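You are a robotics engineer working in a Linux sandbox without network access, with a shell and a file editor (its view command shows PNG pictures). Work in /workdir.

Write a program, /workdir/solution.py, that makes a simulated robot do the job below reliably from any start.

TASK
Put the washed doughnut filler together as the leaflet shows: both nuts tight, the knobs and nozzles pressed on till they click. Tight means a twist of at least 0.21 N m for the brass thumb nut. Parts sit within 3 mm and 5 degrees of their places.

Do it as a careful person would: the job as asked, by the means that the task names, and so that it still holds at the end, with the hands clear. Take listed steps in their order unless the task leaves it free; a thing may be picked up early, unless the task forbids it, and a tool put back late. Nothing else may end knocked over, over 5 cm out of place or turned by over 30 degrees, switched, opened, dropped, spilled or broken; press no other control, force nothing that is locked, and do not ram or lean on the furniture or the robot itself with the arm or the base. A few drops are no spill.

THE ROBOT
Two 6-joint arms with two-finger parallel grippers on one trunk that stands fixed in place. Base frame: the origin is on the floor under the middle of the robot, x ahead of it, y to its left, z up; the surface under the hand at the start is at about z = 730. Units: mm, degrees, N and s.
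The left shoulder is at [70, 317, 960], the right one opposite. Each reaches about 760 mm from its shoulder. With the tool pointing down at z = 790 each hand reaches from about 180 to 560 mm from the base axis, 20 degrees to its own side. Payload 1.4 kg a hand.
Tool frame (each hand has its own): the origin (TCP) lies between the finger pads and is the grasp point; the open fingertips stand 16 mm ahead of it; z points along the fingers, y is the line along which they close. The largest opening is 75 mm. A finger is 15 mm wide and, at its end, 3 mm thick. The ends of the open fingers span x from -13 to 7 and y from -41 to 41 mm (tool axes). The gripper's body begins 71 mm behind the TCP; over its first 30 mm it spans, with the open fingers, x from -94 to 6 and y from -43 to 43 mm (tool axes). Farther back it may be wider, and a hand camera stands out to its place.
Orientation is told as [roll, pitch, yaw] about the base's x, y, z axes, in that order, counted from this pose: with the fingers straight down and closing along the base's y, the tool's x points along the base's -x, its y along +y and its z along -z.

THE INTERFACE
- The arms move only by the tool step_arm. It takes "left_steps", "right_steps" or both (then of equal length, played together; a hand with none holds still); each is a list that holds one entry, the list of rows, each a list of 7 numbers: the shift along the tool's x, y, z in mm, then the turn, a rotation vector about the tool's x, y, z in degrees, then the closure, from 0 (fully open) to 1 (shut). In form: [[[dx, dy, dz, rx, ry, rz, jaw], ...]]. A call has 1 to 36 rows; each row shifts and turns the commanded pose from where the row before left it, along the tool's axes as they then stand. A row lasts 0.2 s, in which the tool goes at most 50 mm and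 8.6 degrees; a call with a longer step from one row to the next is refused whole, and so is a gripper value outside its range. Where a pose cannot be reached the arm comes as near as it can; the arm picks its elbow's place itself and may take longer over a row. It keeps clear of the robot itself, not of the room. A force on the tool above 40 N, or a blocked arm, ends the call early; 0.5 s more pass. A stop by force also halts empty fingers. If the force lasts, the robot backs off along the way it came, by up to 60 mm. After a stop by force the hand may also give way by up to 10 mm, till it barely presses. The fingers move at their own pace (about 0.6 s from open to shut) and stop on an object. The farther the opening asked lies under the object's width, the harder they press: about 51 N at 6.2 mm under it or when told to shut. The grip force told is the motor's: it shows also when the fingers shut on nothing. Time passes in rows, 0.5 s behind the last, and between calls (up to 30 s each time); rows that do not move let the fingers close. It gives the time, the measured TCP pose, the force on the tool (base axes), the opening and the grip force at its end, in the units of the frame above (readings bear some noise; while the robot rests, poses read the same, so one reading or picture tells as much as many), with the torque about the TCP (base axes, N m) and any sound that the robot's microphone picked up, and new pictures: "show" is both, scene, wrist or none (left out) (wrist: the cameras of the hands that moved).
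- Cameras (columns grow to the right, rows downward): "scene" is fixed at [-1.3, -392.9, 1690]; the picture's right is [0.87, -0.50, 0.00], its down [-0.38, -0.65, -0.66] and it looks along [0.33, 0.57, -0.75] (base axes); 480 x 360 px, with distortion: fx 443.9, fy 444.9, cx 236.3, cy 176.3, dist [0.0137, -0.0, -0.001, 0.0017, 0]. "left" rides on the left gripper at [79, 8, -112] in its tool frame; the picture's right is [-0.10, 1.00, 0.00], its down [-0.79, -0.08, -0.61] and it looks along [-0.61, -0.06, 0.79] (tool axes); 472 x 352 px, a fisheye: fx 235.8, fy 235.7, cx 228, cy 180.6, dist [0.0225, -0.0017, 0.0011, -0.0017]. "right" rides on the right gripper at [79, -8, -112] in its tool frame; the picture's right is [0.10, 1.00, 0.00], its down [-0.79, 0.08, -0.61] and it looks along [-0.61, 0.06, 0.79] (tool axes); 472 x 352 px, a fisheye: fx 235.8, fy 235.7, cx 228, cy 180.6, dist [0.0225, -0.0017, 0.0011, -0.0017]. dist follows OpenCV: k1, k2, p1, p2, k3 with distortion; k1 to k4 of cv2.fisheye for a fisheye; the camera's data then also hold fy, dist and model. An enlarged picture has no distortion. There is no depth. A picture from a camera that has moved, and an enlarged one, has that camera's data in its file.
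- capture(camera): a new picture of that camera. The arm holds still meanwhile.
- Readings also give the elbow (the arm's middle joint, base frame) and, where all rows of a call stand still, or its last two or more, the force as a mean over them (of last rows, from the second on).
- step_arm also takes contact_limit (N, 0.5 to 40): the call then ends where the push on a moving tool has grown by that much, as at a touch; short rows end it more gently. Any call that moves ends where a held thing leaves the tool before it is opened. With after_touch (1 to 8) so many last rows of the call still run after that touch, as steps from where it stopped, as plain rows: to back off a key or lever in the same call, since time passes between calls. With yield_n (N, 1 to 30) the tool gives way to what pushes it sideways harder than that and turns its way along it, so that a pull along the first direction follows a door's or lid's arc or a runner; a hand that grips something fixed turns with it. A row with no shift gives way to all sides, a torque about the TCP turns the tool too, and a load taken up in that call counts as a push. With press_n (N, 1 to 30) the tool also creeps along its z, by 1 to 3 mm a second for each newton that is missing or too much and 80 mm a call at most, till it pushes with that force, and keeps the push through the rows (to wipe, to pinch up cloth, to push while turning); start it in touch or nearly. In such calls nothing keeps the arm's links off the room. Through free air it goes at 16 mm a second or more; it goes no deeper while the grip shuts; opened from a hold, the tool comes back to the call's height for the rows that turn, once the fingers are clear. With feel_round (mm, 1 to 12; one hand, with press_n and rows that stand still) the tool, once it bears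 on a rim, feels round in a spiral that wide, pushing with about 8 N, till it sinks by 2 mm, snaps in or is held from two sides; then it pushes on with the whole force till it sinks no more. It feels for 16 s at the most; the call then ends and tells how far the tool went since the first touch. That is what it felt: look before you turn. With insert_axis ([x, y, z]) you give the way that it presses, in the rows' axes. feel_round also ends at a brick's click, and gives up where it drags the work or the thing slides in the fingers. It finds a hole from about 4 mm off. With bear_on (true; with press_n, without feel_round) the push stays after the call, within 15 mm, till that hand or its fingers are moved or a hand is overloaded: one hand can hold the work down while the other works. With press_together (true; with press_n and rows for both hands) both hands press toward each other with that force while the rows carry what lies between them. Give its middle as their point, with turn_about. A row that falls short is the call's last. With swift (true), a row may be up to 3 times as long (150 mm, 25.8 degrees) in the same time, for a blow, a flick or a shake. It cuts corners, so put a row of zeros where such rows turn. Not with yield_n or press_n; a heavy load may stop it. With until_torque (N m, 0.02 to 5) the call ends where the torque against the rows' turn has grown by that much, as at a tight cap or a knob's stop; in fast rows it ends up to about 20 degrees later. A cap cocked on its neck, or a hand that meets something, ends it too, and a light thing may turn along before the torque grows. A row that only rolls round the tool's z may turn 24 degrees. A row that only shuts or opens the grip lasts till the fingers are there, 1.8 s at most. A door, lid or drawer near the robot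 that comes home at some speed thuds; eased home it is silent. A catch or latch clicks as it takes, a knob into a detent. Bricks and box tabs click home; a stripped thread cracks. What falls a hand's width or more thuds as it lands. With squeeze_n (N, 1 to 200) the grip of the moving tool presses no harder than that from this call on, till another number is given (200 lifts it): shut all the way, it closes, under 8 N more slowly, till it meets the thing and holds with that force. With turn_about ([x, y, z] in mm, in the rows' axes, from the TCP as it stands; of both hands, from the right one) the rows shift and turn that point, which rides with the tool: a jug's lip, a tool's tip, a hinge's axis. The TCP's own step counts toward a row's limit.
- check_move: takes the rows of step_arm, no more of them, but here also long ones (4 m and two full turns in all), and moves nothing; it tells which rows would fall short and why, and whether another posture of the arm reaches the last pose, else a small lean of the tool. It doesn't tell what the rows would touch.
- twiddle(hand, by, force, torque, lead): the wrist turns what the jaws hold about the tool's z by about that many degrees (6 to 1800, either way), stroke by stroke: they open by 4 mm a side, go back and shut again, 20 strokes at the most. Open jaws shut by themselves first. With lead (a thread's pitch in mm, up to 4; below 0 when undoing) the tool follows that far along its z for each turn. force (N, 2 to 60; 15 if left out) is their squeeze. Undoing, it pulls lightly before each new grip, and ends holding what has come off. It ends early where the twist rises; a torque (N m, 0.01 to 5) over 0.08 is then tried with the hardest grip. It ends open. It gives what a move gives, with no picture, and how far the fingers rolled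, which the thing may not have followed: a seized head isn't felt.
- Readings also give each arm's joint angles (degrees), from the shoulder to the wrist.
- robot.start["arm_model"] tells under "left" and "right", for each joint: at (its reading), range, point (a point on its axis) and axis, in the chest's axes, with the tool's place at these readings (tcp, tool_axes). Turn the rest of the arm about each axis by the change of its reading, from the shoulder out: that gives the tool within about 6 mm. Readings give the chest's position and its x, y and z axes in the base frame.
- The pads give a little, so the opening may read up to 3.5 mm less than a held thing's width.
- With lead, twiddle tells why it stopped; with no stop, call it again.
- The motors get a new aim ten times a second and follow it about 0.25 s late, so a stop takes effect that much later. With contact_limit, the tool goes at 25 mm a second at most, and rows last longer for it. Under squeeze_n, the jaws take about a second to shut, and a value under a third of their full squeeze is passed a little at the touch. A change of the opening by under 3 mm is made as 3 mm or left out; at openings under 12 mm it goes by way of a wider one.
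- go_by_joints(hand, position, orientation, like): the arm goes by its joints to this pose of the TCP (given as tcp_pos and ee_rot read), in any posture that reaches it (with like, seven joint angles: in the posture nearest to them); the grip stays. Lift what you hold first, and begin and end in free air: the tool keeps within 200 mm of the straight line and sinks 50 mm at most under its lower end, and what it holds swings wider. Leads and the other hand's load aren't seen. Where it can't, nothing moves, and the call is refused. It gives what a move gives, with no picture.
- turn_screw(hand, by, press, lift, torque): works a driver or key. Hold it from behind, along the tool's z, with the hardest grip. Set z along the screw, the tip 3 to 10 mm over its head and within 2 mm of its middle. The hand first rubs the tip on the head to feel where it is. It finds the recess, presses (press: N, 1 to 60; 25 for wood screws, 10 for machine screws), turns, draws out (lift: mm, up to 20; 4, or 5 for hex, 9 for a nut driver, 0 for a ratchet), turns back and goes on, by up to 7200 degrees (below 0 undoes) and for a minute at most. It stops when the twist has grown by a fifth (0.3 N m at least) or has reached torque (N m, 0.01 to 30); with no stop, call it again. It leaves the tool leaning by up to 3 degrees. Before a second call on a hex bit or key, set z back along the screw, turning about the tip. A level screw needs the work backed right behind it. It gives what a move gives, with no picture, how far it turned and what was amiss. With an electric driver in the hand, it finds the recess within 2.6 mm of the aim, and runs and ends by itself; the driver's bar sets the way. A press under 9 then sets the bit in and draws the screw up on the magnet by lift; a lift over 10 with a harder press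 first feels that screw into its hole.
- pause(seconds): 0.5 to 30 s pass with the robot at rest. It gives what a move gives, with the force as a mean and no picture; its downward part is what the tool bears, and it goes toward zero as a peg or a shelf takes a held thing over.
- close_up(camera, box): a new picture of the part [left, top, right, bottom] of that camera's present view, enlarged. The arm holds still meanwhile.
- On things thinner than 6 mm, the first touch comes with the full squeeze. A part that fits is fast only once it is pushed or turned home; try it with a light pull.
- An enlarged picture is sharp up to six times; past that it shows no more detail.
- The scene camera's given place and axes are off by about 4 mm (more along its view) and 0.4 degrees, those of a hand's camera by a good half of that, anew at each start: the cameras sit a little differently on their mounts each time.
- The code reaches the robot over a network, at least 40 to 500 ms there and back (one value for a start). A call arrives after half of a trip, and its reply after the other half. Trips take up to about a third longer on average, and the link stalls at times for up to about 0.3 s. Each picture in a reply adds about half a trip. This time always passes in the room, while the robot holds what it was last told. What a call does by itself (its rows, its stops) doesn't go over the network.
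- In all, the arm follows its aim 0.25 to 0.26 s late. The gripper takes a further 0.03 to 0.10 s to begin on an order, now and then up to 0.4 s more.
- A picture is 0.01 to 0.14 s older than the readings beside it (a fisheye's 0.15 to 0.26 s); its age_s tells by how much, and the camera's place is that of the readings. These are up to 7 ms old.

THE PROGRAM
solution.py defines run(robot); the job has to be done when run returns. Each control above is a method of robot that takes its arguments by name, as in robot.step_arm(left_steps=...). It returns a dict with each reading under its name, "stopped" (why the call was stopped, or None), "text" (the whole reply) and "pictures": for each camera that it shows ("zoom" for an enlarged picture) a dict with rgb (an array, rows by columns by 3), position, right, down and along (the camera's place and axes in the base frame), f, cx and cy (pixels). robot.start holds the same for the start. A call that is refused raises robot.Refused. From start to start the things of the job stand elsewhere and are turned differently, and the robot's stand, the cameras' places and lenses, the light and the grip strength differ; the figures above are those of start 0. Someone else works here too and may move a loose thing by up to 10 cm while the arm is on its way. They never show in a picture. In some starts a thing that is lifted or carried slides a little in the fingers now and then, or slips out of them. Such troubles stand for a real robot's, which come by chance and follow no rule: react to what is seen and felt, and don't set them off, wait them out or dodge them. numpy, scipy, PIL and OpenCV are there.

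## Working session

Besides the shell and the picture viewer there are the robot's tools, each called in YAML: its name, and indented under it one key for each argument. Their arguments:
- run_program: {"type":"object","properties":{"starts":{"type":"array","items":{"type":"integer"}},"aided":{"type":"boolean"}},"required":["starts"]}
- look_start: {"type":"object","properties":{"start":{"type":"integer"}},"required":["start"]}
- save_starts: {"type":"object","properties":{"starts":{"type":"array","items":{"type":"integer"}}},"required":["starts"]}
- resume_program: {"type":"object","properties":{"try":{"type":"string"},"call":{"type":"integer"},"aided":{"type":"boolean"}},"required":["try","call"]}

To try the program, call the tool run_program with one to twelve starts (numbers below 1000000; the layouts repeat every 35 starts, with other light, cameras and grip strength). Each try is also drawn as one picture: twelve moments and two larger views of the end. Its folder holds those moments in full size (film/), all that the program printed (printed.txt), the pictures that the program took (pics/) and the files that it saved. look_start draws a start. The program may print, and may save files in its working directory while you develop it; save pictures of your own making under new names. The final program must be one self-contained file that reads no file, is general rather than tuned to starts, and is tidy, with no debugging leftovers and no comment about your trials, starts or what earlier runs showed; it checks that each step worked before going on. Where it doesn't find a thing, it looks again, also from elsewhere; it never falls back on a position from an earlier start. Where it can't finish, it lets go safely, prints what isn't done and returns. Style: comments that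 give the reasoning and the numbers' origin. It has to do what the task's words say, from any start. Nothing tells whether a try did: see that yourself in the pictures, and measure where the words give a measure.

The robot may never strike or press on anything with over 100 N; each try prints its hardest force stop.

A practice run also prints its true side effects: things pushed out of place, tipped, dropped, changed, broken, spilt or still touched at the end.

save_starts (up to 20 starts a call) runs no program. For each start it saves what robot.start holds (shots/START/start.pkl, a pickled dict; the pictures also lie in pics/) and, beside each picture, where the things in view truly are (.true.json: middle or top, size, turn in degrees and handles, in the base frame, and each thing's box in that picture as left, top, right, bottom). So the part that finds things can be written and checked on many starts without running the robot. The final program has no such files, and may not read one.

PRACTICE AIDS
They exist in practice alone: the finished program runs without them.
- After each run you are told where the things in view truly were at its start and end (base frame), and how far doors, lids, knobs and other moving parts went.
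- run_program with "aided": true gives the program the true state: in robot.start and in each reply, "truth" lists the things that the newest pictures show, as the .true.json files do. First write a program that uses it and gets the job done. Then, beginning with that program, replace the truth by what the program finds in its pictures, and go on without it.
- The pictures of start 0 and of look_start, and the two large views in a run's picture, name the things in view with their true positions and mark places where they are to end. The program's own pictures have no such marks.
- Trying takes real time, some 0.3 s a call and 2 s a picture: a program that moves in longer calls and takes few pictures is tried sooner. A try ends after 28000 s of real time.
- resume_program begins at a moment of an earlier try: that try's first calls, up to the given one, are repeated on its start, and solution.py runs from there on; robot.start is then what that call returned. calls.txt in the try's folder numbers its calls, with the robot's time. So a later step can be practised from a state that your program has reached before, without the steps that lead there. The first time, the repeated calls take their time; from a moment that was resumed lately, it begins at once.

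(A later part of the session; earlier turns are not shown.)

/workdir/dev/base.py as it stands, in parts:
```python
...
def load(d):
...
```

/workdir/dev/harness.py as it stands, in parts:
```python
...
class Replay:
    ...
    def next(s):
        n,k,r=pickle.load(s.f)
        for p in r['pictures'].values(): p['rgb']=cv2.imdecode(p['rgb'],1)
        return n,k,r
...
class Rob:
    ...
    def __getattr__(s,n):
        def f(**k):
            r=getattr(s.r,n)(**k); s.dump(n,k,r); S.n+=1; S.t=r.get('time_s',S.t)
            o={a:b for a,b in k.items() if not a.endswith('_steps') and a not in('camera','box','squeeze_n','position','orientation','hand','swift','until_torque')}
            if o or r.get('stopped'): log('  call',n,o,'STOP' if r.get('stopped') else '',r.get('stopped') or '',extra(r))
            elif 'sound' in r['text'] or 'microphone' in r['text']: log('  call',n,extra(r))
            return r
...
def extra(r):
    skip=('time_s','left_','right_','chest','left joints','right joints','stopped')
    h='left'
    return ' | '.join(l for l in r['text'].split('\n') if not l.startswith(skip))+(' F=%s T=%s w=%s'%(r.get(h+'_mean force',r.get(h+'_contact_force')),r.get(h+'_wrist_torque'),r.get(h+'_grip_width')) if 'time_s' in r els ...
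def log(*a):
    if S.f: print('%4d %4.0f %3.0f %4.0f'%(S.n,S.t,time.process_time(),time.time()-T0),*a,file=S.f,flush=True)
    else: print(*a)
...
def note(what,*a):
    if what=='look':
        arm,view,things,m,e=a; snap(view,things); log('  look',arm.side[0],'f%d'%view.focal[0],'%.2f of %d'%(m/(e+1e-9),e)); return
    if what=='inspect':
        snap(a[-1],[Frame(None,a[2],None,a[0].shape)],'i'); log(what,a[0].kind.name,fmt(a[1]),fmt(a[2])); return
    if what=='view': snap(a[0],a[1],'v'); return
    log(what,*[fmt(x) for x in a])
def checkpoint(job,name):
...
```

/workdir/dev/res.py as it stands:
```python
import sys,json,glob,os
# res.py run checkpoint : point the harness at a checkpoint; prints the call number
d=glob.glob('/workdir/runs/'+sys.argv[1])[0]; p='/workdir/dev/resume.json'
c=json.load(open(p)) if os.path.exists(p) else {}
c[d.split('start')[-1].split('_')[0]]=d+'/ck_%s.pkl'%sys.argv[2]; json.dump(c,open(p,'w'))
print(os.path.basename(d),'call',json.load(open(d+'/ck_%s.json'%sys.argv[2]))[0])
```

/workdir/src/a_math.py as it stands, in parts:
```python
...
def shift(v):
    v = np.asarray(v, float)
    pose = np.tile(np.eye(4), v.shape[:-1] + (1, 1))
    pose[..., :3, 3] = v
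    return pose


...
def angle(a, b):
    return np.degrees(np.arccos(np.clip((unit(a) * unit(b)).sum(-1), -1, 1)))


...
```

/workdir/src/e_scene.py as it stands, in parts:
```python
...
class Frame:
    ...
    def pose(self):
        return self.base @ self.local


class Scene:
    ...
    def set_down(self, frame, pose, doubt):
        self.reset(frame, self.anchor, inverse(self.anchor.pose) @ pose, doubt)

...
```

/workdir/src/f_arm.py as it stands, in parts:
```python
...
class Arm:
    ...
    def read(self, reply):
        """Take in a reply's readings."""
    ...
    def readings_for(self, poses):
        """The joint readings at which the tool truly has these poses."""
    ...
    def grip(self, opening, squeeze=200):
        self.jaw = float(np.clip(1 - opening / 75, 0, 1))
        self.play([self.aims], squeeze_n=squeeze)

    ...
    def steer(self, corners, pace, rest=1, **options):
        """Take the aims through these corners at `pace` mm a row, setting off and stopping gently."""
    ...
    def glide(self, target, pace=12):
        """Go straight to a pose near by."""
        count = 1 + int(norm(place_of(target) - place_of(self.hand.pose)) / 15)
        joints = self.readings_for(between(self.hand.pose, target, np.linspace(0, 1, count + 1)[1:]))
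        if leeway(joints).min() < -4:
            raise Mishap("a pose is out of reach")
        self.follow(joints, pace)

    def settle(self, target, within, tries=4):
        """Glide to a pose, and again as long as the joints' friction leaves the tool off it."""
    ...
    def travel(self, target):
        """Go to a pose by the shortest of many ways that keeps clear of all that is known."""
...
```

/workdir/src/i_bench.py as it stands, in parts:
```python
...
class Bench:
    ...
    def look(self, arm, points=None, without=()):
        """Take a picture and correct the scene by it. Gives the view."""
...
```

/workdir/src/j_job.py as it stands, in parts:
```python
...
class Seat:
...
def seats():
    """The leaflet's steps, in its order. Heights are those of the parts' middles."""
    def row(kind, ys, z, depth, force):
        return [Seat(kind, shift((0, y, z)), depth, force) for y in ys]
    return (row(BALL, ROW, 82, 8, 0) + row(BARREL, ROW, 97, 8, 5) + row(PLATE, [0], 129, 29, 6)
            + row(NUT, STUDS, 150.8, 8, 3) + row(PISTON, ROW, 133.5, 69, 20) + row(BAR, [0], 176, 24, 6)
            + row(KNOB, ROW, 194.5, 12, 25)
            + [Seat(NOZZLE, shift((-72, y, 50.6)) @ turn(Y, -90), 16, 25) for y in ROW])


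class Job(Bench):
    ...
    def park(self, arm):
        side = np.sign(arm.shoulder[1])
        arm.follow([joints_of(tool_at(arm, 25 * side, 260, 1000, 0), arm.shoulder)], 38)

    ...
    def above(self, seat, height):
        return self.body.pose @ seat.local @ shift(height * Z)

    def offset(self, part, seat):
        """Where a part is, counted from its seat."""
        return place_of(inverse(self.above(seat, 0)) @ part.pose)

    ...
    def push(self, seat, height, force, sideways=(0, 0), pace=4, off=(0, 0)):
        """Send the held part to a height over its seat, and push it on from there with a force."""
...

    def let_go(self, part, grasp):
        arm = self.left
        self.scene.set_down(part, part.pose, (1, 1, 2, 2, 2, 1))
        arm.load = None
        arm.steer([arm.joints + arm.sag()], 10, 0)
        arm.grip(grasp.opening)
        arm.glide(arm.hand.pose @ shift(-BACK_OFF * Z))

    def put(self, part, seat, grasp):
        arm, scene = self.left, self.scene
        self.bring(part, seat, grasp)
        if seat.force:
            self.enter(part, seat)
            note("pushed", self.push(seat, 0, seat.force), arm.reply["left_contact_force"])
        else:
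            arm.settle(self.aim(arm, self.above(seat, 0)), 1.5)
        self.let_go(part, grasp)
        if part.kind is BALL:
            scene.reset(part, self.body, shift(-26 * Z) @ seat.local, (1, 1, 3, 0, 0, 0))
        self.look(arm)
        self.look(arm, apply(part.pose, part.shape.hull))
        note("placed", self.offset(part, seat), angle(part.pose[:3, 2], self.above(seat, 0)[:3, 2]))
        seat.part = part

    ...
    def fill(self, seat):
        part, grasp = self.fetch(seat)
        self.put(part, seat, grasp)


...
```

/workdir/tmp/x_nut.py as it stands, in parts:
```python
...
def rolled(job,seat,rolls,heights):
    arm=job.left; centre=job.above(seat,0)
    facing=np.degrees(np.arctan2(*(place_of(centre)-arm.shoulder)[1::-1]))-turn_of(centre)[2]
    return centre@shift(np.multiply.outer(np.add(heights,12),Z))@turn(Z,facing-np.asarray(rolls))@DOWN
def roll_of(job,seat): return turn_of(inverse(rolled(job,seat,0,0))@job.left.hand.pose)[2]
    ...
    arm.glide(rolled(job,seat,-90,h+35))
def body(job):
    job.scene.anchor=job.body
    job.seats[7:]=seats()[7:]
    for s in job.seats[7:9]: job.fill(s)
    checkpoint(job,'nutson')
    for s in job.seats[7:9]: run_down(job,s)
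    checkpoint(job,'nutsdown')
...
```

```bash
cd /workdir && cut -c1-300 runs/021_start4/dev.log | grep -v -e go_by -e settle -e look
```

```text
 373    0   1  262 resumed /workdir/runs/020_start4/ck_nutsdown.pkl
 379  693   1  271 w 27.7
 380  694   1  275   call step_arm {} STOP stopped in row 4 (left hand): the torque grew by the amount asked; the commanded pose is now the measured one  F=[-0.5, 0.4, 0.7] T=[-0.03, -0.01, 0.01] w=27.4
 381  695   1  276 stop stopped in row 4 (left hand): the torque grew by the amount asked; the commanded pose is now the measured one
 381  695   1  276 roll -55.103840579790045 27.4 [0.06, 0.0, -0.01]
 382  696   1  279 hard -55.10380873216685 26.6 47.1
 383  698   1  282 0.15 roll -55.00 lead [ 0.04 -0.07  0.09 -0.03  0.12 -0.96] 26.6 [0.13, 0.15, 0.08] [1.7, -0.5, -0.3]
 384  700   1  284 0.15 roll -55.00 lead [ 0.04 -0.06  0.07 -0.03  0.12 -1.05] 26.6 [0.07, 0.11, 0.04] [0.0, -1.6, -0.4]
 385  701   1  287 0.15 roll -55.00 lead [ 0.04 -0.06  0.07 -0.03  0.12 -1.05] 26.6 [0.06, 0.05, 0.1] [0.2, 0.6, -0.7]
 386  703   1  290 0.25 roll -54.60 lead [ 0.02 -0.1   0.14 -0.04  0.09 -1.28] 26.6 [0.27, 0.23, 0.08] [0.2, -1.3, 0.7]
 387  704   1  293 0.25 roll -54.50 lead [-0.01 -0.05  0.06 -0.01  0.08 -1.55] 26.6 [0.36, 0.34, 0.1] [0.7, -1.6, 0.7]
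 388  706   1  296 0.25 roll -54.40 lead [-0.03 -0.06  0.07 -0.    0.07 -1.54] 26.6 [0.34, 0.3, 0.17] [-0.6, -2.1, 0.0]
 398  721   1  308 w 27.7
 399  723   1  311   call step_arm {} STOP stopped in row 4 (left hand): the torque grew by the amount asked; the commanded pose is now the measured one  F=[-0.1, 0.0, 0.3] T=[-0.03, -0.13, -0.01] w=27.4
 400  724   1  312 stop stopped in row 4 (left hand): the torque grew by the amount asked; the commanded pose is now the measured one
 400  724   1  312 roll -54.13303473567269 27.4 [0.03, -0.03, 0.04]
 401  724   1  314 hard -54.13303205856577 26.6 48.7
 402  726   1  317 0.15 roll -53.63 lead [-0.1   0.21 -0.27  0.27  0.04 -0.51] 26.6 [-0.05, 0.15, 0.06] [0.4, 1.0, 0.0]
 403  728   1  320 0.15 roll -53.53 lead [-0.13  0.37 -0.45  0.36  0.1  -0.87] 26.6 [0.01, 0.16, 0.1] [-0.2, -0.1, -0.7]
 404  729   1  322 0.15 roll -53.53 lead [-0.12  0.28 -0.37  0.3   0.03 -0.99] 26.6 [0.02, 0.08, 0.05] [0.2, -0.5, 0.2]
 405  731   1  326 0.25 roll -53.03 lead [-0.16  0.3  -0.4   0.39  0.06 -1.08] 26.6 [0.08, 0.32, 0.07] [0.4, 0.1, 1.3]
 406  732   1  329 0.25 roll -52.53 lead [-0.18  0.26 -0.35  0.33  0.1  -1.06] 26.6 [0.16, 0.31, 0.03] [-0.6, 0.3, 0.5]
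 407  734   1  332 0.25 roll -52.13 lead [-0.21  0.36 -0.47  0.45  0.14 -1.14] 26.6 [0.03, 0.33, 0.06] [1.6, 0.4, -0.4]
 408  736   1  335 0.35 roll -50.92 lead [-0.25  0.26 -0.34  0.38  0.12 -0.94] 26.6 [0.24, 0.39, 0.05] [0.1, -0.8, -0.2]
 409  737   1  338 0.35 roll -49.72 lead [-0.21  0.19 -0.26  0.34  0.11 -0.98] 26.6 [-0.01, -0.04, 0.04] [0.5, 0.4, 0.7]
 410  739   1  341 0.35 roll -48.72 lead [-0.23  0.28 -0.38  0.41  0.18 -1.16] 26.6 [0.12, 0.37, 0.03] [0.7, 1.3, 0.0]
 411  741   2  345 0.45 roll -47.21 lead [-0.38  0.03 -0.1   0.14  0.18 -1.14] 26.6 [0.04, 0.28, 0.1] [-1.4, -1.3, 0.1]
 412  742   2  348 0.45 roll -45.51 lead [-0.19  0.17 -0.22  0.32  0.1  -1.15] 26.6 [0.11, 0.26, 0.07] [1.5, 0.1, 2.2]
 413  744   2  352 0.45 roll -43.81 lead [-0.2   0.17 -0.21  0.37  0.12 -1.13] 26.6 [0.18, 0.27, 0.08] [0.5, 0.7, 0.2]
 416  748   2  356 CHECKPOINT tight call 416
 421  757   2  364 w 27.7
 422  759   2  368   call step_arm {} STOP stopped in row 5 (left hand): the torque grew by the amount asked; the commanded pose is now the measured one  F=[0.7, -0.1, 1.5] T=[-0.09, 0.01, -0.02] w=27.4
 423  759   2  369 stop stopped in row 5 (left hand): the torque grew by the amount asked; the commanded pose is now the measured one
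 423  759   2  369 roll -53.91088969541028 27.4 [0.06, 0.07, 0.01]
 424  761   2  371 hard -54.01087198957751 26.6 46.8
 425  762   2  375 0.25 roll -53.52 lead [-0.13 -0.54  0.32 -0.13  0.17 -1.08] 26.6 [0.06, -0.01, 0.08] [-1.3, -0.7, -2.2]
 426  764   2  378 0.25 roll -53.21 lead [-0.19 -0.34  0.01  0.13  0.28 -1.22] 26.6 [0.22, 0.2, 0.1] [0.4, -0.3, -0.8]
 427  766   2  381 0.25 roll -53.21 lead [-0.17 -0.32 -0.01  0.14  0.28 -1.54] 26.6 [0.1, 0.13, 0.11] [0.7, -0.2, 0.1]
 428  767   2  383 0.35 roll -52.61 lead [-0.18 -0.32  0.01  0.13  0.24 -1.58] 26.6 [0.28, 0.31, 0.13] [0.7, -1.4, -1.7]
 429  769   2  386 0.35 roll -52.21 lead [-0.21 -0.23 -0.13  0.27  0.28 -1.74] 26.6 [0.33, 0.27, 0.12] [0.9, -1.2, 0.6]
 430  771   2  389 0.35 roll -51.81 lead [-0.2  -0.21 -0.14  0.28  0.25 -1.75] 26.6 [0.29, 0.32, 0.09] [0.8, -1.1, -0.2]
 431  772   2  393 0.45 roll -50.71 lead [-0.23 -0.09 -0.31  0.58  0.24 -1.67] 26.6 [0.35, 0.22, 0.18] [1.7, -1.5, 1.2]
 432  774   2  396 0.45 roll -49.41 lead [-0.17 -0.14 -0.22  0.45  0.14 -1.53] 26.6 [-0.13, -0.05, 0.14] [-0.4, 0.6, -1.3]
 433  776   2  400 0.45 roll -48.11 lead [-0.19 -0.11 -0.29  0.53  0.19 -1.5 ] 26.6 [0.22, 0.17, 0.1] [0.1, -0.8, -1.6]
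 434  777   2  404 0.6 roll -46.01 lead [-0.19 -0.05 -0.36  0.67  0.13 -1.68] 26.6 [0.0, 0.27, 0.09] [1.9, 0.7, -1.8]
 435  779   2  408 0.6 roll -44.01 lead [-0.23 -0.04 -0.37  0.67  0.19 -1.72] 26.6 [0.21, 0.2, 0.1] [-0.3, -0.4, -0.8]
 436  781   2  411 0.6 roll -42.31 lead [-0.22 -0.06 -0.35  0.65  0.14 -2.05] 26.6 [-0.03, -0.05, 0.18] [-1.1, -0.5, -1.7]
 437  783   2  415 0.8 roll -39.60 lead [-0.31  0.08 -0.56  0.99  0.2  -2.25] 26.6 [0.3, 0.16, 0.15] [-0.5, -0.4, -0.5]
 438  785   2  418 0.8 roll -36.59 lead [-0.32 -0.35  0.06  0.4   0.31 -1.92] 26.6 [-0.03, -0.12, 0.16] [-1.1, 0.1, -2.3]
 439  786   2  422 0.8 roll -33.90 lead [-0.32 -0.11 -0.29  0.65  0.25 -2.24] 26.6 [0.02, 0.18, 0.18] [0.2, -0.4, -1.5]
 440  788   2  425 1.0 roll -30.09 lead [-0.38 -0.25 -0.13  0.58  0.3  -2.36] 26.6 [-0.03, 0.09, 0.22] [-1.2, -1.0, -1.4]
 441  791   2  429 1.0 roll -26.49 lead [-0.37 -0.38  0.06  0.42  0.28 -2.57] 26.6 [0.3, 0.2, 0.27] [1.1, -2.2, -1.2]
 442  793   2  433 1.0 roll -23.30 lead [-0.37 -0.15 -0.27  0.67  0.18 -2.98] 26.6 [-0.07, 0.19, 0.24] [-0.3, 0.6, -2.3]
 443  795   2  437 1.3 roll -18.40 lead [-0.43 -0.1  -0.23  0.58  0.31 -3.15] 26.6 [0.06, -0.04, 0.34] [-0.9, -0.9, -2.4]
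 444  797   2  441 1.3 roll -13.70 lead [-0.42 -0.04 -0.35  0.65  0.26 -3.36] 26.6 [0.12, 0.12, 0.47] [0.4, -0.8, -2.6]
 445  799   2  447 1.3 roll -9.31 lead [-0.5  -0.28 -0.08  0.43  0.33 -3.58] 26.6 [0.14, -0.11, 0.47] [-1.4, 0.8, -0.5]
```

```bash
cd /workdir && python dev/res.py 020_start4 nutsdown
python - <<'E'
s=open('/workdir/tmp/x_nut.py').read()
s=s[:s.index('def body')]+'''
def snug(job,seat,limit,steps):
    arm=job.left; h=-7.8
    arm.grip(42); arm.travel(rolled(job,seat,-90,h+25)); job.look(arm); arm.settle(rolled(job,seat,-90,h),1.2)
    arm.grip(0); log('w',arm.opening)
    r=np.linspace(-90,90,19)
    try: arm.steer(arm.readings_for(rolled(job,seat,r,h+0*r))+arm.sag(),20,until_torque=limit)
    except Mishap as e: log('stop')
    log('roll',roll_of(job,seat),arm.opening,arm.reply['left_wrist_torque'])
    for t in steps:
        r0=roll_of(job,seat)
        arm.steer([arm.readings_for(rolled(job,seat,r0+t,h))+arm.sag()],12,2)
        log(t,'roll %.2f'%roll_of(job,seat),'lead',arm.aims-arm.joints,arm.opening,arm.reply['left_wrist_torque'],arm.reply['left_contact_force'])
    arm.steer([arm.joints+arm.sag()],10,0); arm.grip(42); arm.glide(arm.hand.pose@shift(-35*Z))
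def body(job):
    snug(job,job.seats[7],.25,[4]*2)
    snug(job,job.seats[8],.3,[4]*4)
    snug(job,job.seats[7],.3,[4]*4)
    checkpoint(job,'tight')
    snug(job,job.seats[8],.3,[5]*4+[8]*5+[12]*5+[16]*4)
def run(robot): H.run(robot,body)
'''
open('/workdir/solution.py','w').write(s)
E
```

```text
020_start4 call 373
```

resume_program:
  try: "020_start4"
  call: 373

```text
start 4: the program ran to its end; ended at 787 s after 65 calls; force stops 0; side effects: none; picture: runs/022_start4/film.png
truly, at the start (base frame, mm): red valve ball middle [497.0, 622.0, 739.0], turned 110.0 degrees; steel barrel middle [540.0, 481.0, 760.0], turned 145.0 degrees; white piston middle [482.0, 545.0, 796.0], turned -92.0 degrees; red valve ball middle [304.0, 204.0, 739.0], turned 5.0 degrees; steel barrel middle [557.0, 354.0, 760.0], turned 45.0 degrees; white piston middle [481.0, 490.0, 796.0], turned -92.0 degrees; red valve ball middle [324.0, 617.0, 739.0], turned 177.0 degrees; steel barrel middle [232.0, 350.0, 760.0], turned 117.0 degrees; white piston middle [479.0, 435.0, 796.0], turned -92.0 degrees; grey clamp plate middle [372.0, -106.0, 760.0], turned 8.0 degrees; red press bar middle [382.0, -173.0, 760.0], turned 8.0 degrees; black knob middle [317.0, 550.0, 763.0], turned -92.0 degrees; white nozzle middle [269.0, -46.0, 750.0], turned -82.0 degrees; black knob middle [316.0, 495.0, 762.0], turned -92.0 degrees; white nozzle middle [261.0, 8.0, 750.0], turned -82.0 degrees; black knob middle [314.0, 440.0, 762.0], turned -92.0 degrees
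truly, at the end (base frame, mm): steel barrel middle [374.0, 280.0, 827.0], turned 86.0 degrees; white piston middle [482.0, 545.0, 796.0], turned -92.0 degrees; steel barrel middle [374.0, 170.0, 827.0], turned 106.0 degrees; white piston middle [481.0, 490.0, 796.0], turned -92.0 degrees; steel barrel middle [374.0, 225.0, 827.0], turned -167.0 degrees; white piston middle [479.0, 435.0, 796.0], turned -92.0 degrees; grey clamp plate middle [374.0, 225.0, 859.0], turned -90.0 degrees; red press bar middle [382.0, -173.0, 760.0], turned 8.0 degrees; black knob middle [317.0, 550.0, 763.0], turned -92.0 degrees; white nozzle middle [269.0, -46.0, 750.0], turned -82.0 degrees; black knob middle [316.0, 495.0, 762.0], turned -92.0 degrees; white nozzle middle [261.0, 8.0, 750.0], turned -82.0 degrees; black knob middle [314.0, 440.0, 762.0], turned -92.0 degrees; white nozzle middle [395.0, 28.0, 750.0], turned -82.0 degrees; brass thumb nut middle [375.0, 327.0, 873.0], turned 162.0 degrees; brass thumb nut middle [375.0, 123.0, 873.0], turned 97.0 degrees
line 213, in steer
    self.play(np.transpose([np.interp(marks, way, angles) for angles in aims.T]), **options)
    ~~~~~~~~~^^^^^^^^^^^^^^^^^^^^^^^^^^^^^^^^^^^^^^^^^^^^^^^^^^^^^^^^^^^^^^^^^^^^^^^^^^^^^^^
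  File "/workdir/src/f_arm.py", line 187, in play
    raise Mishap(stopped)
harness.Mishap: stopped in row 5 (left hand): the held thing left the tool; the commanded pose is now the measured one
```

```bash
cd /workdir && cut -c1-300 runs/022_start4/dev.log | grep -v -e go_by -e settle -e look
```

```text
 373    0   0    1 resumed /workdir/runs/020_start4/ck_nutsdown.pkl
 379  692   1    8 w 27.0
 380  696   1   18   call step_arm {} STOP stopped in row 10 (left hand): the torque grew by the amount asked; the commanded pose is now the measured one  F=[-0.1, -0.1, 0.4] T=[-0.08, -0.23, 0.01] w=27.0
 381  697   1   20 stop
 381  697   1   20 roll -60.113926331463084 27.0 [0.01, -0.07, 0.02]
 382  699   1   23 4 roll -58.22 lead [-0.17  0.43 -0.44 -0.08  0.36 -2.06] 27.0 [0.08, 0.19, 0.14] [-0.2, -2.0, -1.2]
 383  700   1   25 4 roll -56.50 lead [-0.22  0.31 -0.32 -0.22  0.46 -2.19] 27.0 [0.05, 0.08, 0.23] [1.0, -1.0, -0.6]
 392  713   1   35 w 26.6
 393  715   1   39   call step_arm {} STOP stopped in row 5 (left hand): the torque grew by the amount asked; the commanded pose is now the measured one  F=[-0.8, 1.8, 0.3] T=[-0.21, -0.15, -0.02] w=26.6
 394  716   1   41 stop
 394  716   1   41 roll -79.18599580568001 26.6 [-0.1, -0.09, 0.05]
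 395  718   1   44 4 roll -77.68 lead [-0.1   0.27 -0.56  0.03  0.39 -2.41] 26.6 [0.36, 0.28, 0.17] [-0.6, -0.5, -0.3]
 396  720   1   49 4 roll -76.27 lead [-0.12  0.15 -0.41 -0.12  0.43 -2.49] 26.6 [0.15, 0.2, 0.23] [-0.7, -1.3, 0.0]
 397  721   1   52 4 roll -74.86 lead [-0.08  0.17 -0.44 -0.1   0.41 -2.53] 26.6 [0.15, 0.25, 0.24] [0.2, -0.3, -0.2]
 398  723   1   54 4 roll -73.45 lead [-0.14 -0.07 -0.11 -0.35  0.53 -2.46] 26.6 [0.11, 0.18, 0.19] [-0.5, -1.0, 0.1]
 406  735   1   68 w 27.0
 407  736   1   72   call step_arm {} STOP stopped in row 4 (left hand): the torque grew by the amount asked; the commanded pose is now the measured one  F=[-1.1, 1.1, -0.5] T=[-0.08, -0.35, -0.03] w=27.0
 408  737   1   75 stop
 408  737   1   75 roll -87.74470730377473 27.0 [-0.02, -0.13, 0.05]
 409  739   1   81 4 roll -86.44 lead [-0.05 -0.03 -0.41  0.03  0.18 -2.66] 27.0 [0.04, 0.13, 0.3] [-1.3, -1.0, -1.5]
 410  740   1   86 4 roll -85.44 lead [-0.1   0.02 -0.47  0.06  0.19 -2.9 ] 27.0 [0.07, 0.14, 0.34] [1.2, -1.9, -1.3]
 411  742   1   89 4 roll -84.44 lead [-0.13 -0.03 -0.4  -0.03  0.17 -2.87] 27.0 [0.09, 0.08, 0.35] [-0.4, -1.9, -1.0]
 412  744   1   92 4 roll -83.53 lead [-0.19 -0.02 -0.42 -0.03  0.28 -2.89] 27.0 [0.02, 0.14, 0.31] [-0.4, -1.3, -1.6]
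 415  748   1   99 CHECKPOINT tight call 415
 421  757   2  106 w 27.7
 422  758   2  110   call step_arm {} STOP stopped in row 4 (left hand): the torque grew by the amount asked; the commanded pose is now the measured one  F=[1.2, 0.9, 0.3] T=[-0.09, 0.19, -0.05] w=27.7
 423  759   2  112 stop
 423  759   2  112 roll -88.95721264976687 27.7 [0.0, 0.09, -0.04]
 424  761   2  115 5 roll -85.53 lead [-0.16 -0.08 -0.24  0.05  0.18 -1.43] 27.4 [-0.01, 0.03, 0.2] [-1.0, -0.5, 0.3]
 425  763   2  118 5 roll -81.93 lead [-0.14 -0.11 -0.17  0.    0.07 -1.27] 27.4 [-0.06, 0.0, 0.11] [-1.3, -0.1, -0.4]
 426  764   2  121 5 roll -78.70 lead [-0.19  0.31 -0.74  0.63  0.05 -1.61] 26.6 [0.19, 0.25, 0.11] [-0.2, 1.2, 0.0]
 427  766   2  124 5 roll -76.10 lead [-0.26  0.11 -0.44  0.26  0.03 -2.15] 26.6 [0.13, 0.09, 0.26] [-0.9, 0.1, -0.8]
 428  768   2  129 8 roll -71.27 lead [-0.41  0.07 -0.44  0.16  0.18 -2.78] 26.6 [0.07, 0.11, 0.28] [0.4, 0.6, 0.7]
 429  770   2  132 8 roll -66.64 lead [-0.47  0.08 -0.46  0.25  0.23 -2.92] 26.6 [0.14, 0.16, 0.34] [-0.6, -0.7, 0.5]
 430  772   2  136 8 roll -62.63 lead [-0.52  0.19 -0.67  0.42  0.24 -3.48] 26.6 [-0.09, 0.05, 0.42] [-1.6, -0.1, 0.4]
 431  774   2  139 8 roll -58.71 lead [-0.56  0.07 -0.48  0.25  0.28 -3.53] 26.6 [0.01, 0.11, 0.41] [-0.3, 0.9, -0.4]
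 432  776   2  142 8 roll -55.30 lead [-0.6   0.37 -0.95  0.7   0.31 -4.01] 27.0 [-0.09, 0.15, 0.5] [-0.9, -0.2, 0.2]
 433  778   2  145 12 roll -48.29 lead [-0.62  0.28 -0.73  0.62  0.2  -4.38] 27.0 [0.01, 0.17, 0.57] [0.4, -0.2, 0.3]
 434  780   2  149 12 roll -40.48 lead [-0.61 -0.02 -0.19  0.57  0.04 -3.6 ] 27.4 [0.07, 0.15, 0.46] [0.6, -0.7, 0.5]
 435  782   2  152 12 roll -30.17 lead [-0.32  0.21 -0.36  1.58 -0.2  -1.4 ] 26.3 [0.11, -0.04, 0.15] [0.6, -0.2, -0.4]
 436  785   2  156 12 roll -20.87 lead [-0.31  0.05  0.01  1.63 -0.42 -2.4 ] 25.9 [0.22, 0.04, 0.3] [0.3, -1.1, -0.4]
 437  786   2  158   call step_arm {} STOP stopped in row 5 (left hand): the held thing left the tool; the commanded pose is now the measured one  F=[2.3, 0.3, -1.0] T=[0.01, 0.08, 0.02] w=0.0
 438  787   2  159 Traceback (most recent call last):
  File "/workdir/dev/harness.py", line 113, in run
    body(job)
    ~~~~^^^^^
  File "solution.py", line 50, in body
    snug(job,job.seats[8],.3,[5]*4+[8]*5+[12]*5+[16]*4)
    ~~~~^^^^^^^^^^^^^^^^^^^^^^^^^^^^^^^^^^^^^^^^^^^^^^^
  File "solution.py", line 42, in snug
    arm.steer([arm.readings_for(rolled(job,seat,r0+t,h))+arm.sag()],12,2)
    ~~~~~~~~~^^^^^^^^^^^^^^^^^^^^^^^^^^^^^^^^^^^^^^^^^^^^^^^^^^^^^^^^^^^^
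  File "/workdir/src/f_arm.py", line 213, in steer
    self.play(np.transpose([np.interp(marks, way, angles) for angles in aims.T]), **options)
    ~~~~~~~~~^^^^^^^^^^^^^^^^^^^^^^^^^^^^^^^^^^^^^^^^^^^^^^^^^^^^^^^^^^^^^^^^^^^^^^^^^^^^^^^
  File "/workdir/src/f_arm.py", line 187, in play
    raise Mishap(stopped)
harness.Mishap: stopped in row 5 (left hand): the held thing left the tool; the commanded pose is now the measured one
```

```bash
cd /workdir && ls pics runs/002_start1/pics runs/003_start0/pics | head -80
```

```text
pics:

runs/002_start1/pics:
000_left.json
000_left.png
000_right.json
000_right.png
000_scene.json
000_scene.png

runs/003_start0/pics:
000_left.json
000_left.png
000_right.json
000_right.png
000_scene.json
000_scene.png
001_zoom.json
001_zoom.png
002_zoom.json
002_zoom.png
003_zoom.json
003_zoom.png
004_zoom.json
004_zoom.png
005_zoom.json
005_zoom.png
006_zoom.json
006_zoom.png
007_zoom.json
007_zoom.png
```

```bash
cd /workdir && python - <<'E'
import cv2,numpy as np
ims=[cv2.resize(cv2.imread('runs/003_start0/pics/%03d_zoom.png'%i),(520,390)) for i in range(1,7)]
cv2.imwrite('tmp/s.png',np.vstack([np.hstack(ims[:3]),np.hstack(ims[3:])]))
E
```

```text
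(no output)
```

View /workdir/tmp/s.png

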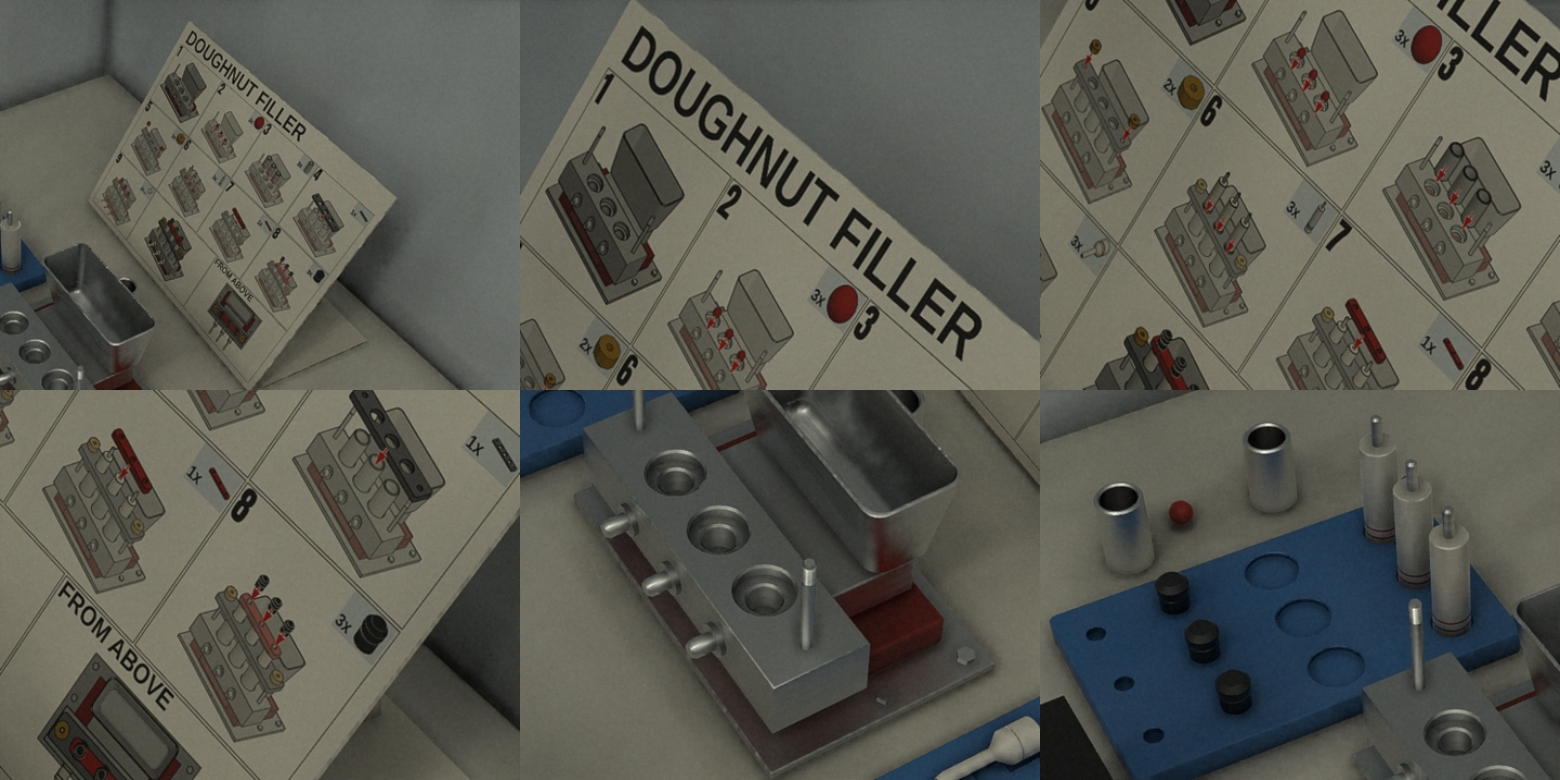

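```bash
cd /workdir && python dev/res.py 022_start4 tight
python - <<'E'
def sub(f,a,b,n=1):
    s=open(f).read(); assert s.count(a)>=1,(f,a); open(f,'w').write(s.replace(a,b) if n==0 else s.replace(a,b,n))
sub('/workdir/src/j_job.py','''row(PISTON, ROW, 133.5, 69, 20) + row(BAR, [0], 176, 24, 6)
            + row(KNOB, ROW, 194.5, 12, 25)''','''row(PISTON, ROW, 131, 63.5, 14) + row(BAR, [0], 173, 24, 6)
            + row(KNOB, ROW, 191.5, 12, 28)''')
sub('/workdir/src/j_job.py','''    def let_go(''','''    def press(self, part, seat):
        """Push the part on, harder whenever it stops, up to the seat's force. Tells if it clicked."""
        force, height = 2, self.offset(part, seat)[2]
        while True:
            before, height = height, self.push(seat, max(height - 10, min(height, 0) - 1), force, pace=6)[2]
            note("press", force, self.offset(part, seat), angle(part.pose[:3, 2], self.above(seat, 0)[:3, 2]), self.left.reply["left_contact_force"])
            if before - height < 3:
                if force >= seat.force:
                    return
                force = min(force + 4, seat.force)

    def let_go(''')
sub('/workdir/src/j_job.py','''            note("pushed", self.push(seat, 0, seat.force), arm.reply["left_contact_force"])''','''            self.press(part, seat)''')
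sub('/workdir/dev/harness.py',"elif 'sound' in r['text'] or 'microphone' in r['text']:","elif n=='step_arm' and extra(r).split(' F=')[0].strip(' |'):")
E
cat > solution.py <<'E'
import sys; sys.path.insert(0,'/workdir/dev')
import harness as H
from harness import *
def body(job):
    job.seats[9:]=seats()[9:]
    for s in job.seats[:7]: job.scene.set_down(s.part,job.above(s,0 if s.force else -26),(.4,.4,.3,.3,.3,.3))
    for s in job.seats[7:9]: job.scene.set_down(s.part,job.above(s,-7.8),(.2,.2,.3,.3,.3,.3))
    for i,s in enumerate(job.seats[:16]):
        if not s.part: job.fill(s); checkpoint(job,'s%02d'%i)
def run(robot): H.run(robot,body)
E
```

```text
022_start4 call 415
```

resume_program:
  try: "022_start4"
  call: 415

```text
start 4: the program ran to its end; ended at 1095 s after 219 calls; force stops 0; side effects: none; picture: runs/023_start4/film.png
truly, at the start (base frame, mm): red valve ball middle [497.0, 622.0, 739.0], turned 110.0 degrees; steel barrel middle [540.0, 481.0, 760.0], turned 145.0 degrees; white piston middle [482.0, 545.0, 796.0], turned -92.0 degrees; red valve ball middle [304.0, 204.0, 739.0], turned 5.0 degrees; steel barrel middle [557.0, 354.0, 760.0], turned 45.0 degrees; white piston middle [481.0, 490.0, 796.0], turned -92.0 degrees; red valve ball middle [324.0, 617.0, 739.0], turned 177.0 degrees; steel barrel middle [232.0, 350.0, 760.0], turned 117.0 degrees; white piston middle [479.0, 435.0, 796.0], turned -92.0 degrees; grey clamp plate middle [372.0, -106.0, 760.0], turned 8.0 degrees; red press bar middle [382.0, -173.0, 760.0], turned 8.0 degrees; black knob middle [317.0, 550.0, 763.0], turned -92.0 degrees; white nozzle middle [269.0, -46.0, 750.0], turned -82.0 degrees; black knob middle [316.0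, 495.0, 762.0], turned -92.0 degrees; white nozzle middle [261.0, 8.0, 750.0], turned -82.0 degrees; black knob middle [314.0, 440.0, 762.0], turned -92.0 degrees
truly, at the end (base frame, mm): steel barrel middle [374.0, 280.0, 827.0], turned 86.0 degrees; white piston middle [374.0, 170.0, 860.0], turned -135.0 degrees; steel barrel middle [374.0, 170.0, 827.0], turned 106.0 degrees; white piston middle [374.0, 280.0, 860.0], turned -75.0 degrees; steel barrel middle [374.0, 225.0, 827.0], turned -167.0 degrees; white piston middle [374.0, 226.0, 860.0], turned -64.0 degrees; grey clamp plate middle [374.0, 225.0, 859.0], turned -90.0 degrees; red press bar middle [374.0, 225.0, 902.0], turned -90.0 degrees; black knob middle [374.0, 170.0, 921.0], turned 105.0 degrees; white nozzle middle [269.0, -46.0, 750.0], turned -82.0 degrees; black knob middle [374.0, 280.0, 921.0], turned -30.0 degrees; white nozzle middle [261.0, 8.0, 750.0], turned -82.0 degrees; black knob middle [374.0, 226.0, 921.0], turned -75.0 degrees; white nozzle middle [395.0, 28.0, 750.0], turned -82.0 degrees; brass thumb nut middle [375.0, 327.0, 873.0], turned 162.0 degrees; brass thumb nut middle [375.0, 123.0, 873.0], turned 119.0 degrees
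```

```bash
cd /workdir && cut -c1-200 runs/023_start4/dev.log | grep -v -e go_by -e settle -e look
```

```text
 415    0   1   92 resumed /workdir/runs/022_start4/ck_tight.pkl
 415    0   1   93 plan piston(498.1,429.8,795.4|z -0.00,-0.00,1.00|x 1.00,-0.03,0.00) [3.10 3.30 3.10] (-4.3,0.0,31.4|z 0.17,0.00,-0.98|x -0.98,0.00,-0.17)
 419  755   2  101 pick piston(498.1,430.2,795.3|z -0.00,-0.00,1.00|x 1.00,-0.03,0.00) (495.1,433.3,826.7|z 0.12,-0.12,-0.99|x -0.68,0.72,-0.17)
 422  760   2  105 gripped 25.90 27.00
 428  769   2  118 inhand [-1.1  -0.19  0.02  0.49 -0.71 -0.08]
 431  774   2  124 tap [0. 0. 0.] [-0.21  0.18 65.4 ] [-0.83  0.01 57.25] [0.00 0.20 0.20]
 432  776   2  127 press 2 [-0.67  0.81 43.01] 0.29 [1.20 -0.40 0.40]
 433  778   2  130 press 2 [-0.93  0.07 29.45] 0.29 [0.10 0.80 -0.10]
 434  780   2  133 press 2 [-0.95  0.19 15.08] 0.28 [1.30 0.10 0.00]
 435  782   2  136 press 2 [-1.09  0.19  1.82] 0.28 [0.40 -0.20 -0.60]
 436  783   2  140 press 2 [-0.92  0.6  -0.75] 0.20 [-0.80 -0.30 2.80]
 437  785   3  143 press 6 [-1.23  0.17 -0.86] 0.20 [-0.20 -0.40 7.70]
 438  786   3  146 press 10 [-1.74  0.05 -0.86] 0.20 [0.90 -0.60 12.40]
 439  788   3  149 press 14 [-1.99 -0.04 -0.9 ] 0.28 [-2.20 0.90 15.20]
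 444  793   3  158 placed [-1.54  0.48  0.11] 0.77
 444  793   3  158 CHECKPOINT s09 call 444
 444  793   4  159 plan piston(499.5,485.0,795.2|z -0.01,-0.01,1.00|x 1.00,-0.03,0.01) [3.09 3.26] (-4.3,0.0,31.4|z 0.17,0.00,-0.98|x -0.98,0.00,-0.17)
 448  799   4  165 pick piston(499.3,485.1,795.2|z -0.01,-0.00,1.00|x 1.00,-0.03,0.01) (494.9,486.2,826.5|z 0.17,-0.05,-0.98|x -0.94,0.28,-0.18)
 453  808   4  171 gripped 25.90 27.00
 459  816   5  182 inhand [-0.69 -0.07 -1.03  0.54 -1.72 -0.09]
 461  820   5  185 tap [0. 0. 0.] [ 0.45 -0.5  66.03] [-0.16 -0.73 57.43] [0.20 0.50 -0.20]
 462  822   5  189 press 2 [ 0.3  -0.36 44.13] 0.08 [-0.10 -0.80 0.10]
 463  823   5  192 press 2 [ 0.7 -0.3 30.1] 0.27 [1.10 0.10 -0.10]
 464  825   5  196 press 2 [ 0.44  0.36 18.7 ] 0.16 [0.70 -0.80 1.00]
 465  827   5  199 press 2 [0.21 0.58 9.74] 0.07 [-0.10 -0.70 1.70]
 466  828   5  202 press 2 [-0.12 -0.37  4.05] 0.15 [-0.30 1.10 3.60]
 467  830   5  204 press 2 [-0.3  -0.05  2.95] 0.15 [0.10 -0.30 1.70]
 468  831   5  208 press 6 [-0.61 -0.89  0.16] 0.06 [-5.20 0.20 5.80]
 469  833   5  211 press 10 [-0.8  -0.36  0.16] 0.06 [-1.00 0.30 11.40]
 470  835   5  214 press 14 [-0.96 -0.79  0.22] 0.16 [0.90 0.50 16.50]
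 475  840   5  224 placed [-0.95  0.06  0.18] 0.38
 475  840   5  224 CHECKPOINT s10 call 475
 475  840   6  224 plan piston(501.0,540.0,795.4|z -0.00,-0.00,1.00|x 1.00,-0.03,0.00) [3.28] (-4.3,0.0,31.4|z 0.17,0.00,-0.98|x -0.98,0.00,-0.17)
 479  845   6  228 pick piston(500.9,539.8,795.4|z -0.00,-0.01,1.00|x 1.00,-0.03,0.00) (496.9,537.6,826.7|z 0.16,0.09,-0.98|x -0.87,-0.47,-0.18)
 483  852   6  232 gripped 25.90 27.00
 489  862   7  244 inhand [-1.59  0.01 -1.56  0.5  -1.16 -0.08]
 493  869   7  250 tap [0. 0. 0.] [ 0.67 -0.35 65.5 ] [ 0.58 -0.4  58.15] [-1.10 -0.10 0.00]
 494  871   7  252 press 2 [ 0.4  -0.49 45.14] 0.51 [-0.10 0.30 -0.70]
 495  873   7  255 press 2 [ 0.42 -0.16 31.61] 0.50 [0.10 0.50 -0.60]
 496  874   7  258 press 2 [ 0.22  0.02 19.05] 0.30 [-0.20 0.30 -0.30]
 497  876   7  261 press 2 [-0.39 -0.53 10.65] 0.21 [0.00 -0.20 0.90]
 498  878   7  265 press 2 [-0.34 -0.28  4.33] 0.08 [-1.10 -1.10 3.20]
 499  879   7  267 press 2 [-0.33 -0.38  2.32] 0.08 [-0.70 -0.30 2.40]
 500  881   7  270 press 6 [-0.45  0.03 -0.12] 0.30 [-1.50 0.40 7.00]
 501  883   7  273 press 10 [-0.7   0.14 -0.26] 0.40 [-0.90 -0.10 13.20]
 502  884   7  276 press 14 [-1.1   0.23 -0.46] 0.40 [-1.60 -0.30 15.00]
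 507  889   8  284 placed [-1.21  0.35  0.03] 0.43
 507  889   8  284 CHECKPOINT s11 call 507
 507  889   8  284 plan bar(401.1,-182.8,760.3|z 0.00,0.00,1.00|x -0.14,0.99,-0.00) [6.39] (0.0,2.8,8.1|z -0.00,-0.64,-0.77|x -0.00,-0.77,0.64)
 511  897   8  289 pick bar(400.0,-182.0,760.3|z -0.00,0.00,1.00|x -0.14,0.99,-0.00) (397.2,-182.4,768.4|z 0.64,0.09,-0.77|x 0.76,0.11,0.64)
 515  904   8  292 gripped 25.60 26.00
 522  923   9  311 inhand [-0.35  0.05 -0.17 -0.02  0.6  -0.14]
 524  926   9  314 tap [0. 0. 0.] [ 0.34 -0.43 26.4 ] [-1.96  1.08 16.15] [-1.30 -0.60 -0.40]
 525  928   9  317 press 2 [-1.38  1.69  2.93] 0.66 [0.40 0.10 1.40]
 526  930   9  321 press 2 [-0.15  0.6   2.55] 0.35 [0.30 1.20 4.10]
 527  932   9  325 press 6 [-0.83  1.01  1.07] 0.53 [-1.50 -0.30 8.10]
 532  936  10  332 placed [-0.66  1.34 -0.3 ] 0.38
 532  936  10  332 CHECKPOINT s12 call 532
 532  936  11  333 plan knob(332.6,434.6,762.7|z 0.00,-0.00,1.00|x 1.00,-0.03,-0.00) [0.13 0.14 0.13] (-4.3,0.0,10.4|z 0.17,0.00,-0.98|x -0.98,0.00,-0.17)
 536  944  11  338 pick knob(332.8,434.5,762.7|z 0.00,-0.00,1.00|x 1.00,-0.03,-0.00) (329.1,436.8,773.1|z 0.15,-0.09,-0.99|x -0.84,0.52,-0.17)
 541  953  11  342 gripped 22.30 24.00
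 547  961  12  350 inhand [-0.59  0.05 -0.65  0.03 -0.1  -0.01]
 551  968  12  356 tap [0. 0. 0.] [-0.12 -0.21 13.95] [-0.89  0.62  9.77] [0.70 -0.10 4.50]
 555  974  12  362 tap [0. 0. 0.] [-0.58  0.4  14.88] [-1.57  0.41  4.71] [-0.20 1.90 0.00]
 556  976  12  366 press 2 [-1.18  0.3   1.75] 0.25 [0.80 -0.50 5.90]
 557  977  12  369 press 6 [-1.38  0.51  1.75] 0.25 [-1.00 -0.20 8.90]
 558  979  12  373 press 10 [-1.59  0.61  1.51] 0.31 [-0.20 -0.70 12.60]
 559  981  12  376   call step_arm heard: snap F=[-2.0, 0.4, 16.3] T=[-0.2, -0.18, 0.01] w=22.3
 559  981  12  376 press 14 [-1.28  0.73  0.5 ] 0.31 [-2.00 0.40 16.30]
 560  982  12  379 press 18 [-1.21  0.74  0.42] 0.46 [-1.90 0.80 20.00]
 561  984  12  382 press 22 [-2.13  0.51 -0.12] 0.55 [0.40 -0.30 24.10]
 562  985  12  386 press 26 [-3.6   1.36 -4.24] 1.31 [-0.80 0.60 27.40]
 563  987  12  389 press 26 [-3.97  0.8  -4.33] 1.03 [-0.20 0.80 29.60]
 564  988  12  392 press 28 [-3.95  1.33 -4.42] 1.01 [-0.30 1.20 30.10]
 569  994  12  403 placed [-3.77  1.17 -3.8 ] 1.14
 569  994  12  403 CHECKPOINT s13 call 569
 569  994  13  404 plan knob(334.1,489.7,762.8|z -0.00,-0.00,1.00|x 1.00,-0.03,-0.00) [0.12 0.12] (-4.3,0.0,10.4|z 0.17,0.00,-0.98|x -0.98,0.00,-0.17)
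 573  999  13  408 pick knob(334.2,489.5,762.8|z 0.00,0.00,1.00|x 1.00,-0.03,-0.00) (332.1,493.4,773.1|z 0.08,-0.15,-0.98|x -0.47,0.87,-0.17)
 578 1008  13  413 gripped 22.70 24.00
 584 1016  14  422 inhand [-1.89  0.1  -0.77 -0.03 -0.27 -0.  ]
 587 1021  14  428 tap [0. 0. 0.] [ 0.04  0.29 15.33] [-1.67  0.61  4.9 ] [-0.50 -0.10 1.00]
 588 1023  14  433 press 2 [-1.02  0.52  2.37] 0.37 [0.30 0.30 7.40]
 589 1024  14  436 press 6 [-1.34  0.72  2.25] 0.13 [1.50 -1.00 11.20]
 590 1026  14  440 press 10 [-1.47  0.19  2.09] 0.18 [-0.30 0.30 13.80]
 591 1028  14  444   call step_arm heard: snap F=[-0.4, 0.1, 16.2] T=[-0.09, -0.13, 0.04] w=22.7
 591 1028  14  444 press 14 [-1.79  0.73  1.16] 0.37 [-0.40 0.10 16.20]
 592 1029  14  448 press 18 [-2.1  -0.02  0.96] 0.37 [0.80 -0.40 20.80]
 593 1031  14  451 press 22 [-2.41  0.84  0.28] 0.55 [-0.40 0.40 23.70]
 594 1033  14  454 press 26 [-4.2   0.82 -3.67] 1.33 [0.20 -0.60 27.10]
 595 1034  14  457 press 26 [-4.17  0.6  -3.69] 1.14 [-0.40 0.90 28.80]
 596 1036  14  461 press 28 [-4.33  0.7  -3.69] 0.93 [-0.90 -0.20 31.20]
 601 1041  15  471 placed [-4.16  0.88 -3.44] 1.08
 601 1041  15  471 CHECKPOINT s14 call 601
 601 1041  15  472 plan knob(335.7,544.8,762.7|z 0.00,0.00,1.00|x 1.00,-0.03,-0.00) [0.18] (-4.3,0.0,10.4|z 0.17,0.00,-0.98|x -0.98,0.00,-0.17)
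 605 1048  15  477 pick knob(335.5,544.8,762.7|z 0.00,0.00,1.00|x 1.00,-0.03,-0.00) (338.5,541.6,773.0|z -0.12,0.13,-0.98|x 0.68,-0.72,-0.17)
 608 1053  15  479 gripped 22.30 24.00
 615 1067  16  492 inhand [ 0.04  0.03 -0.13 -0.01 -0.39  0.  ]
 619 1073  16  498 tap [0. 0. 0.] [-0.41  0.7  15.32] [-1.19  0.51  6.11] [0.30 -0.20 1.10]
 620 1075  16  501 press 2 [-0.64  0.02  0.79] 0.27 [-0.70 0.20 4.50]
 621 1076  16  505 press 2 [-0.86 -0.2   0.99] 0.27 [0.50 0.10 5.30]
 622 1078  16  508 press 6 [-0.91 -0.01  0.88] 0.09 [-1.20 -0.70 9.00]
 623 1080  16  511 press 10 [-1.39 -0.35  0.65] 0.14 [0.80 -0.60 14.00]
 624 1081  16  515   call step_arm heard: snap F=[0.8, -0.7, 15.5] T=[-0.09, -0.04, 0.01] w=22.0
 624 1081  16  515 press 14 [-1.32 -0.43 -0.33] 0.09 [0.80 -0.70 15.50]
 625 1083  16  518 press 18 [-1.54 -0.53 -0.37] 0.18 [0.30 0.40 19.90]
 626 1085  16  522 press 22 [-1.48 -0.29 -0.69] 0.47 [0.00 0.30 24.00]
 627 1086  16  525 press 26 [-3.37  0.64 -4.76] 1.19 [-0.30 0.20 26.90]
 628 1088  16  528 press 26 [-3.78  0.32 -5.27] 1.18 [-0.30 0.60 27.40]
 629 1089  16  531 press 28 [-3.69  0.71 -5.41] 0.78 [0.10 0.40 31.40]
 634 1095  17  541 placed [-3.6   0.45 -4.65] 1.01
 634 1095  17  541 CHECKPOINT s15 call 634
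```

```bash
cd /workdir && python dev/res.py 023_start4 s15
python - <<'E'
import pickle
f=open('/workdir/runs/023_start4/log.pkl','rb')
while True:
    n,k,r=pickle.load(f)
    if 'snap' in r['text']: print({a:b for a,b in r.items() if a not in('text','pictures') and not a.startswith('right')}); break
def sub(f,a,b,n=1):
    s=open(f).read(); assert s.count(a)>=1,(f,a); open(f,'w').write(s.replace(a,b) if n==0 else s.replace(a,b,n))
sub('/workdir/src/j_job.py','''row(PISTON, ROW, 131, 63.5, 14) + row(BAR, [0], 173, 24, 6)
            + row(KNOB, ROW, 191.5, 12, 28)''','''row(PISTON, ROW, 130.3, 64, 10) + row(BAR, [0], 172.2, 24, 6)
            + row(KNOB, ROW, 191, 11.5, 26)''')
sub('/workdir/src/j_job.py','''            if before - height < 3:
''','''            if "snap" in self.left.reply["text"]:
                return True
            if before - height < 3:
''')
E
cat > solution.py <<'E'
import sys; sys.path.insert(0,'/workdir/dev')
import harness as H
from harness import *
def body(job):
    for a,b in zip(job.seats,seats()): a.local=b.local
    for s in job.seats[9:16]: job.scene.set_down(s.part,job.above(s,0),(.4,.4,.3,.3,.3,.3))
    for i,s in enumerate(job.seats):
        if not s.part: job.fill(s); checkpoint(job,'s%02d'%i)
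    job.park(job.left)
def run(robot): H.run(robot,body)
E
```

```text
023_start4 call 634
{'stopped': None, 'time_s': 980.6, 'left_tcp_pos': [372.3, 231.5, 929.8], 'left_ee_rot': [2.9, -4.7, -17.2], 'left_contact_force': [-2.0, 0.4, 16.3], 'left_wrist_torque': [-0.2, -0.18, 0.01], 'left_grip_width': 22.3, 'left_finger_force': 49.7, 'left_joint angles': [14.2, 16.3, 0.0, 96.8, 62.1, 92.6, -3.0], 'left_elbow': [151.2, 277.1, 1213.0], "left joints allow a turn about the tool's z of": [120.0, -120.0], 'chest position': [-0.3, -0.2, 960.0], 'chest axes': [[1.0, 0.0, 0.0002], [0.0, 1.0, 0.0001], [-0.0002, -0.0001, 1.0]], 'heard': 'snap'}
```

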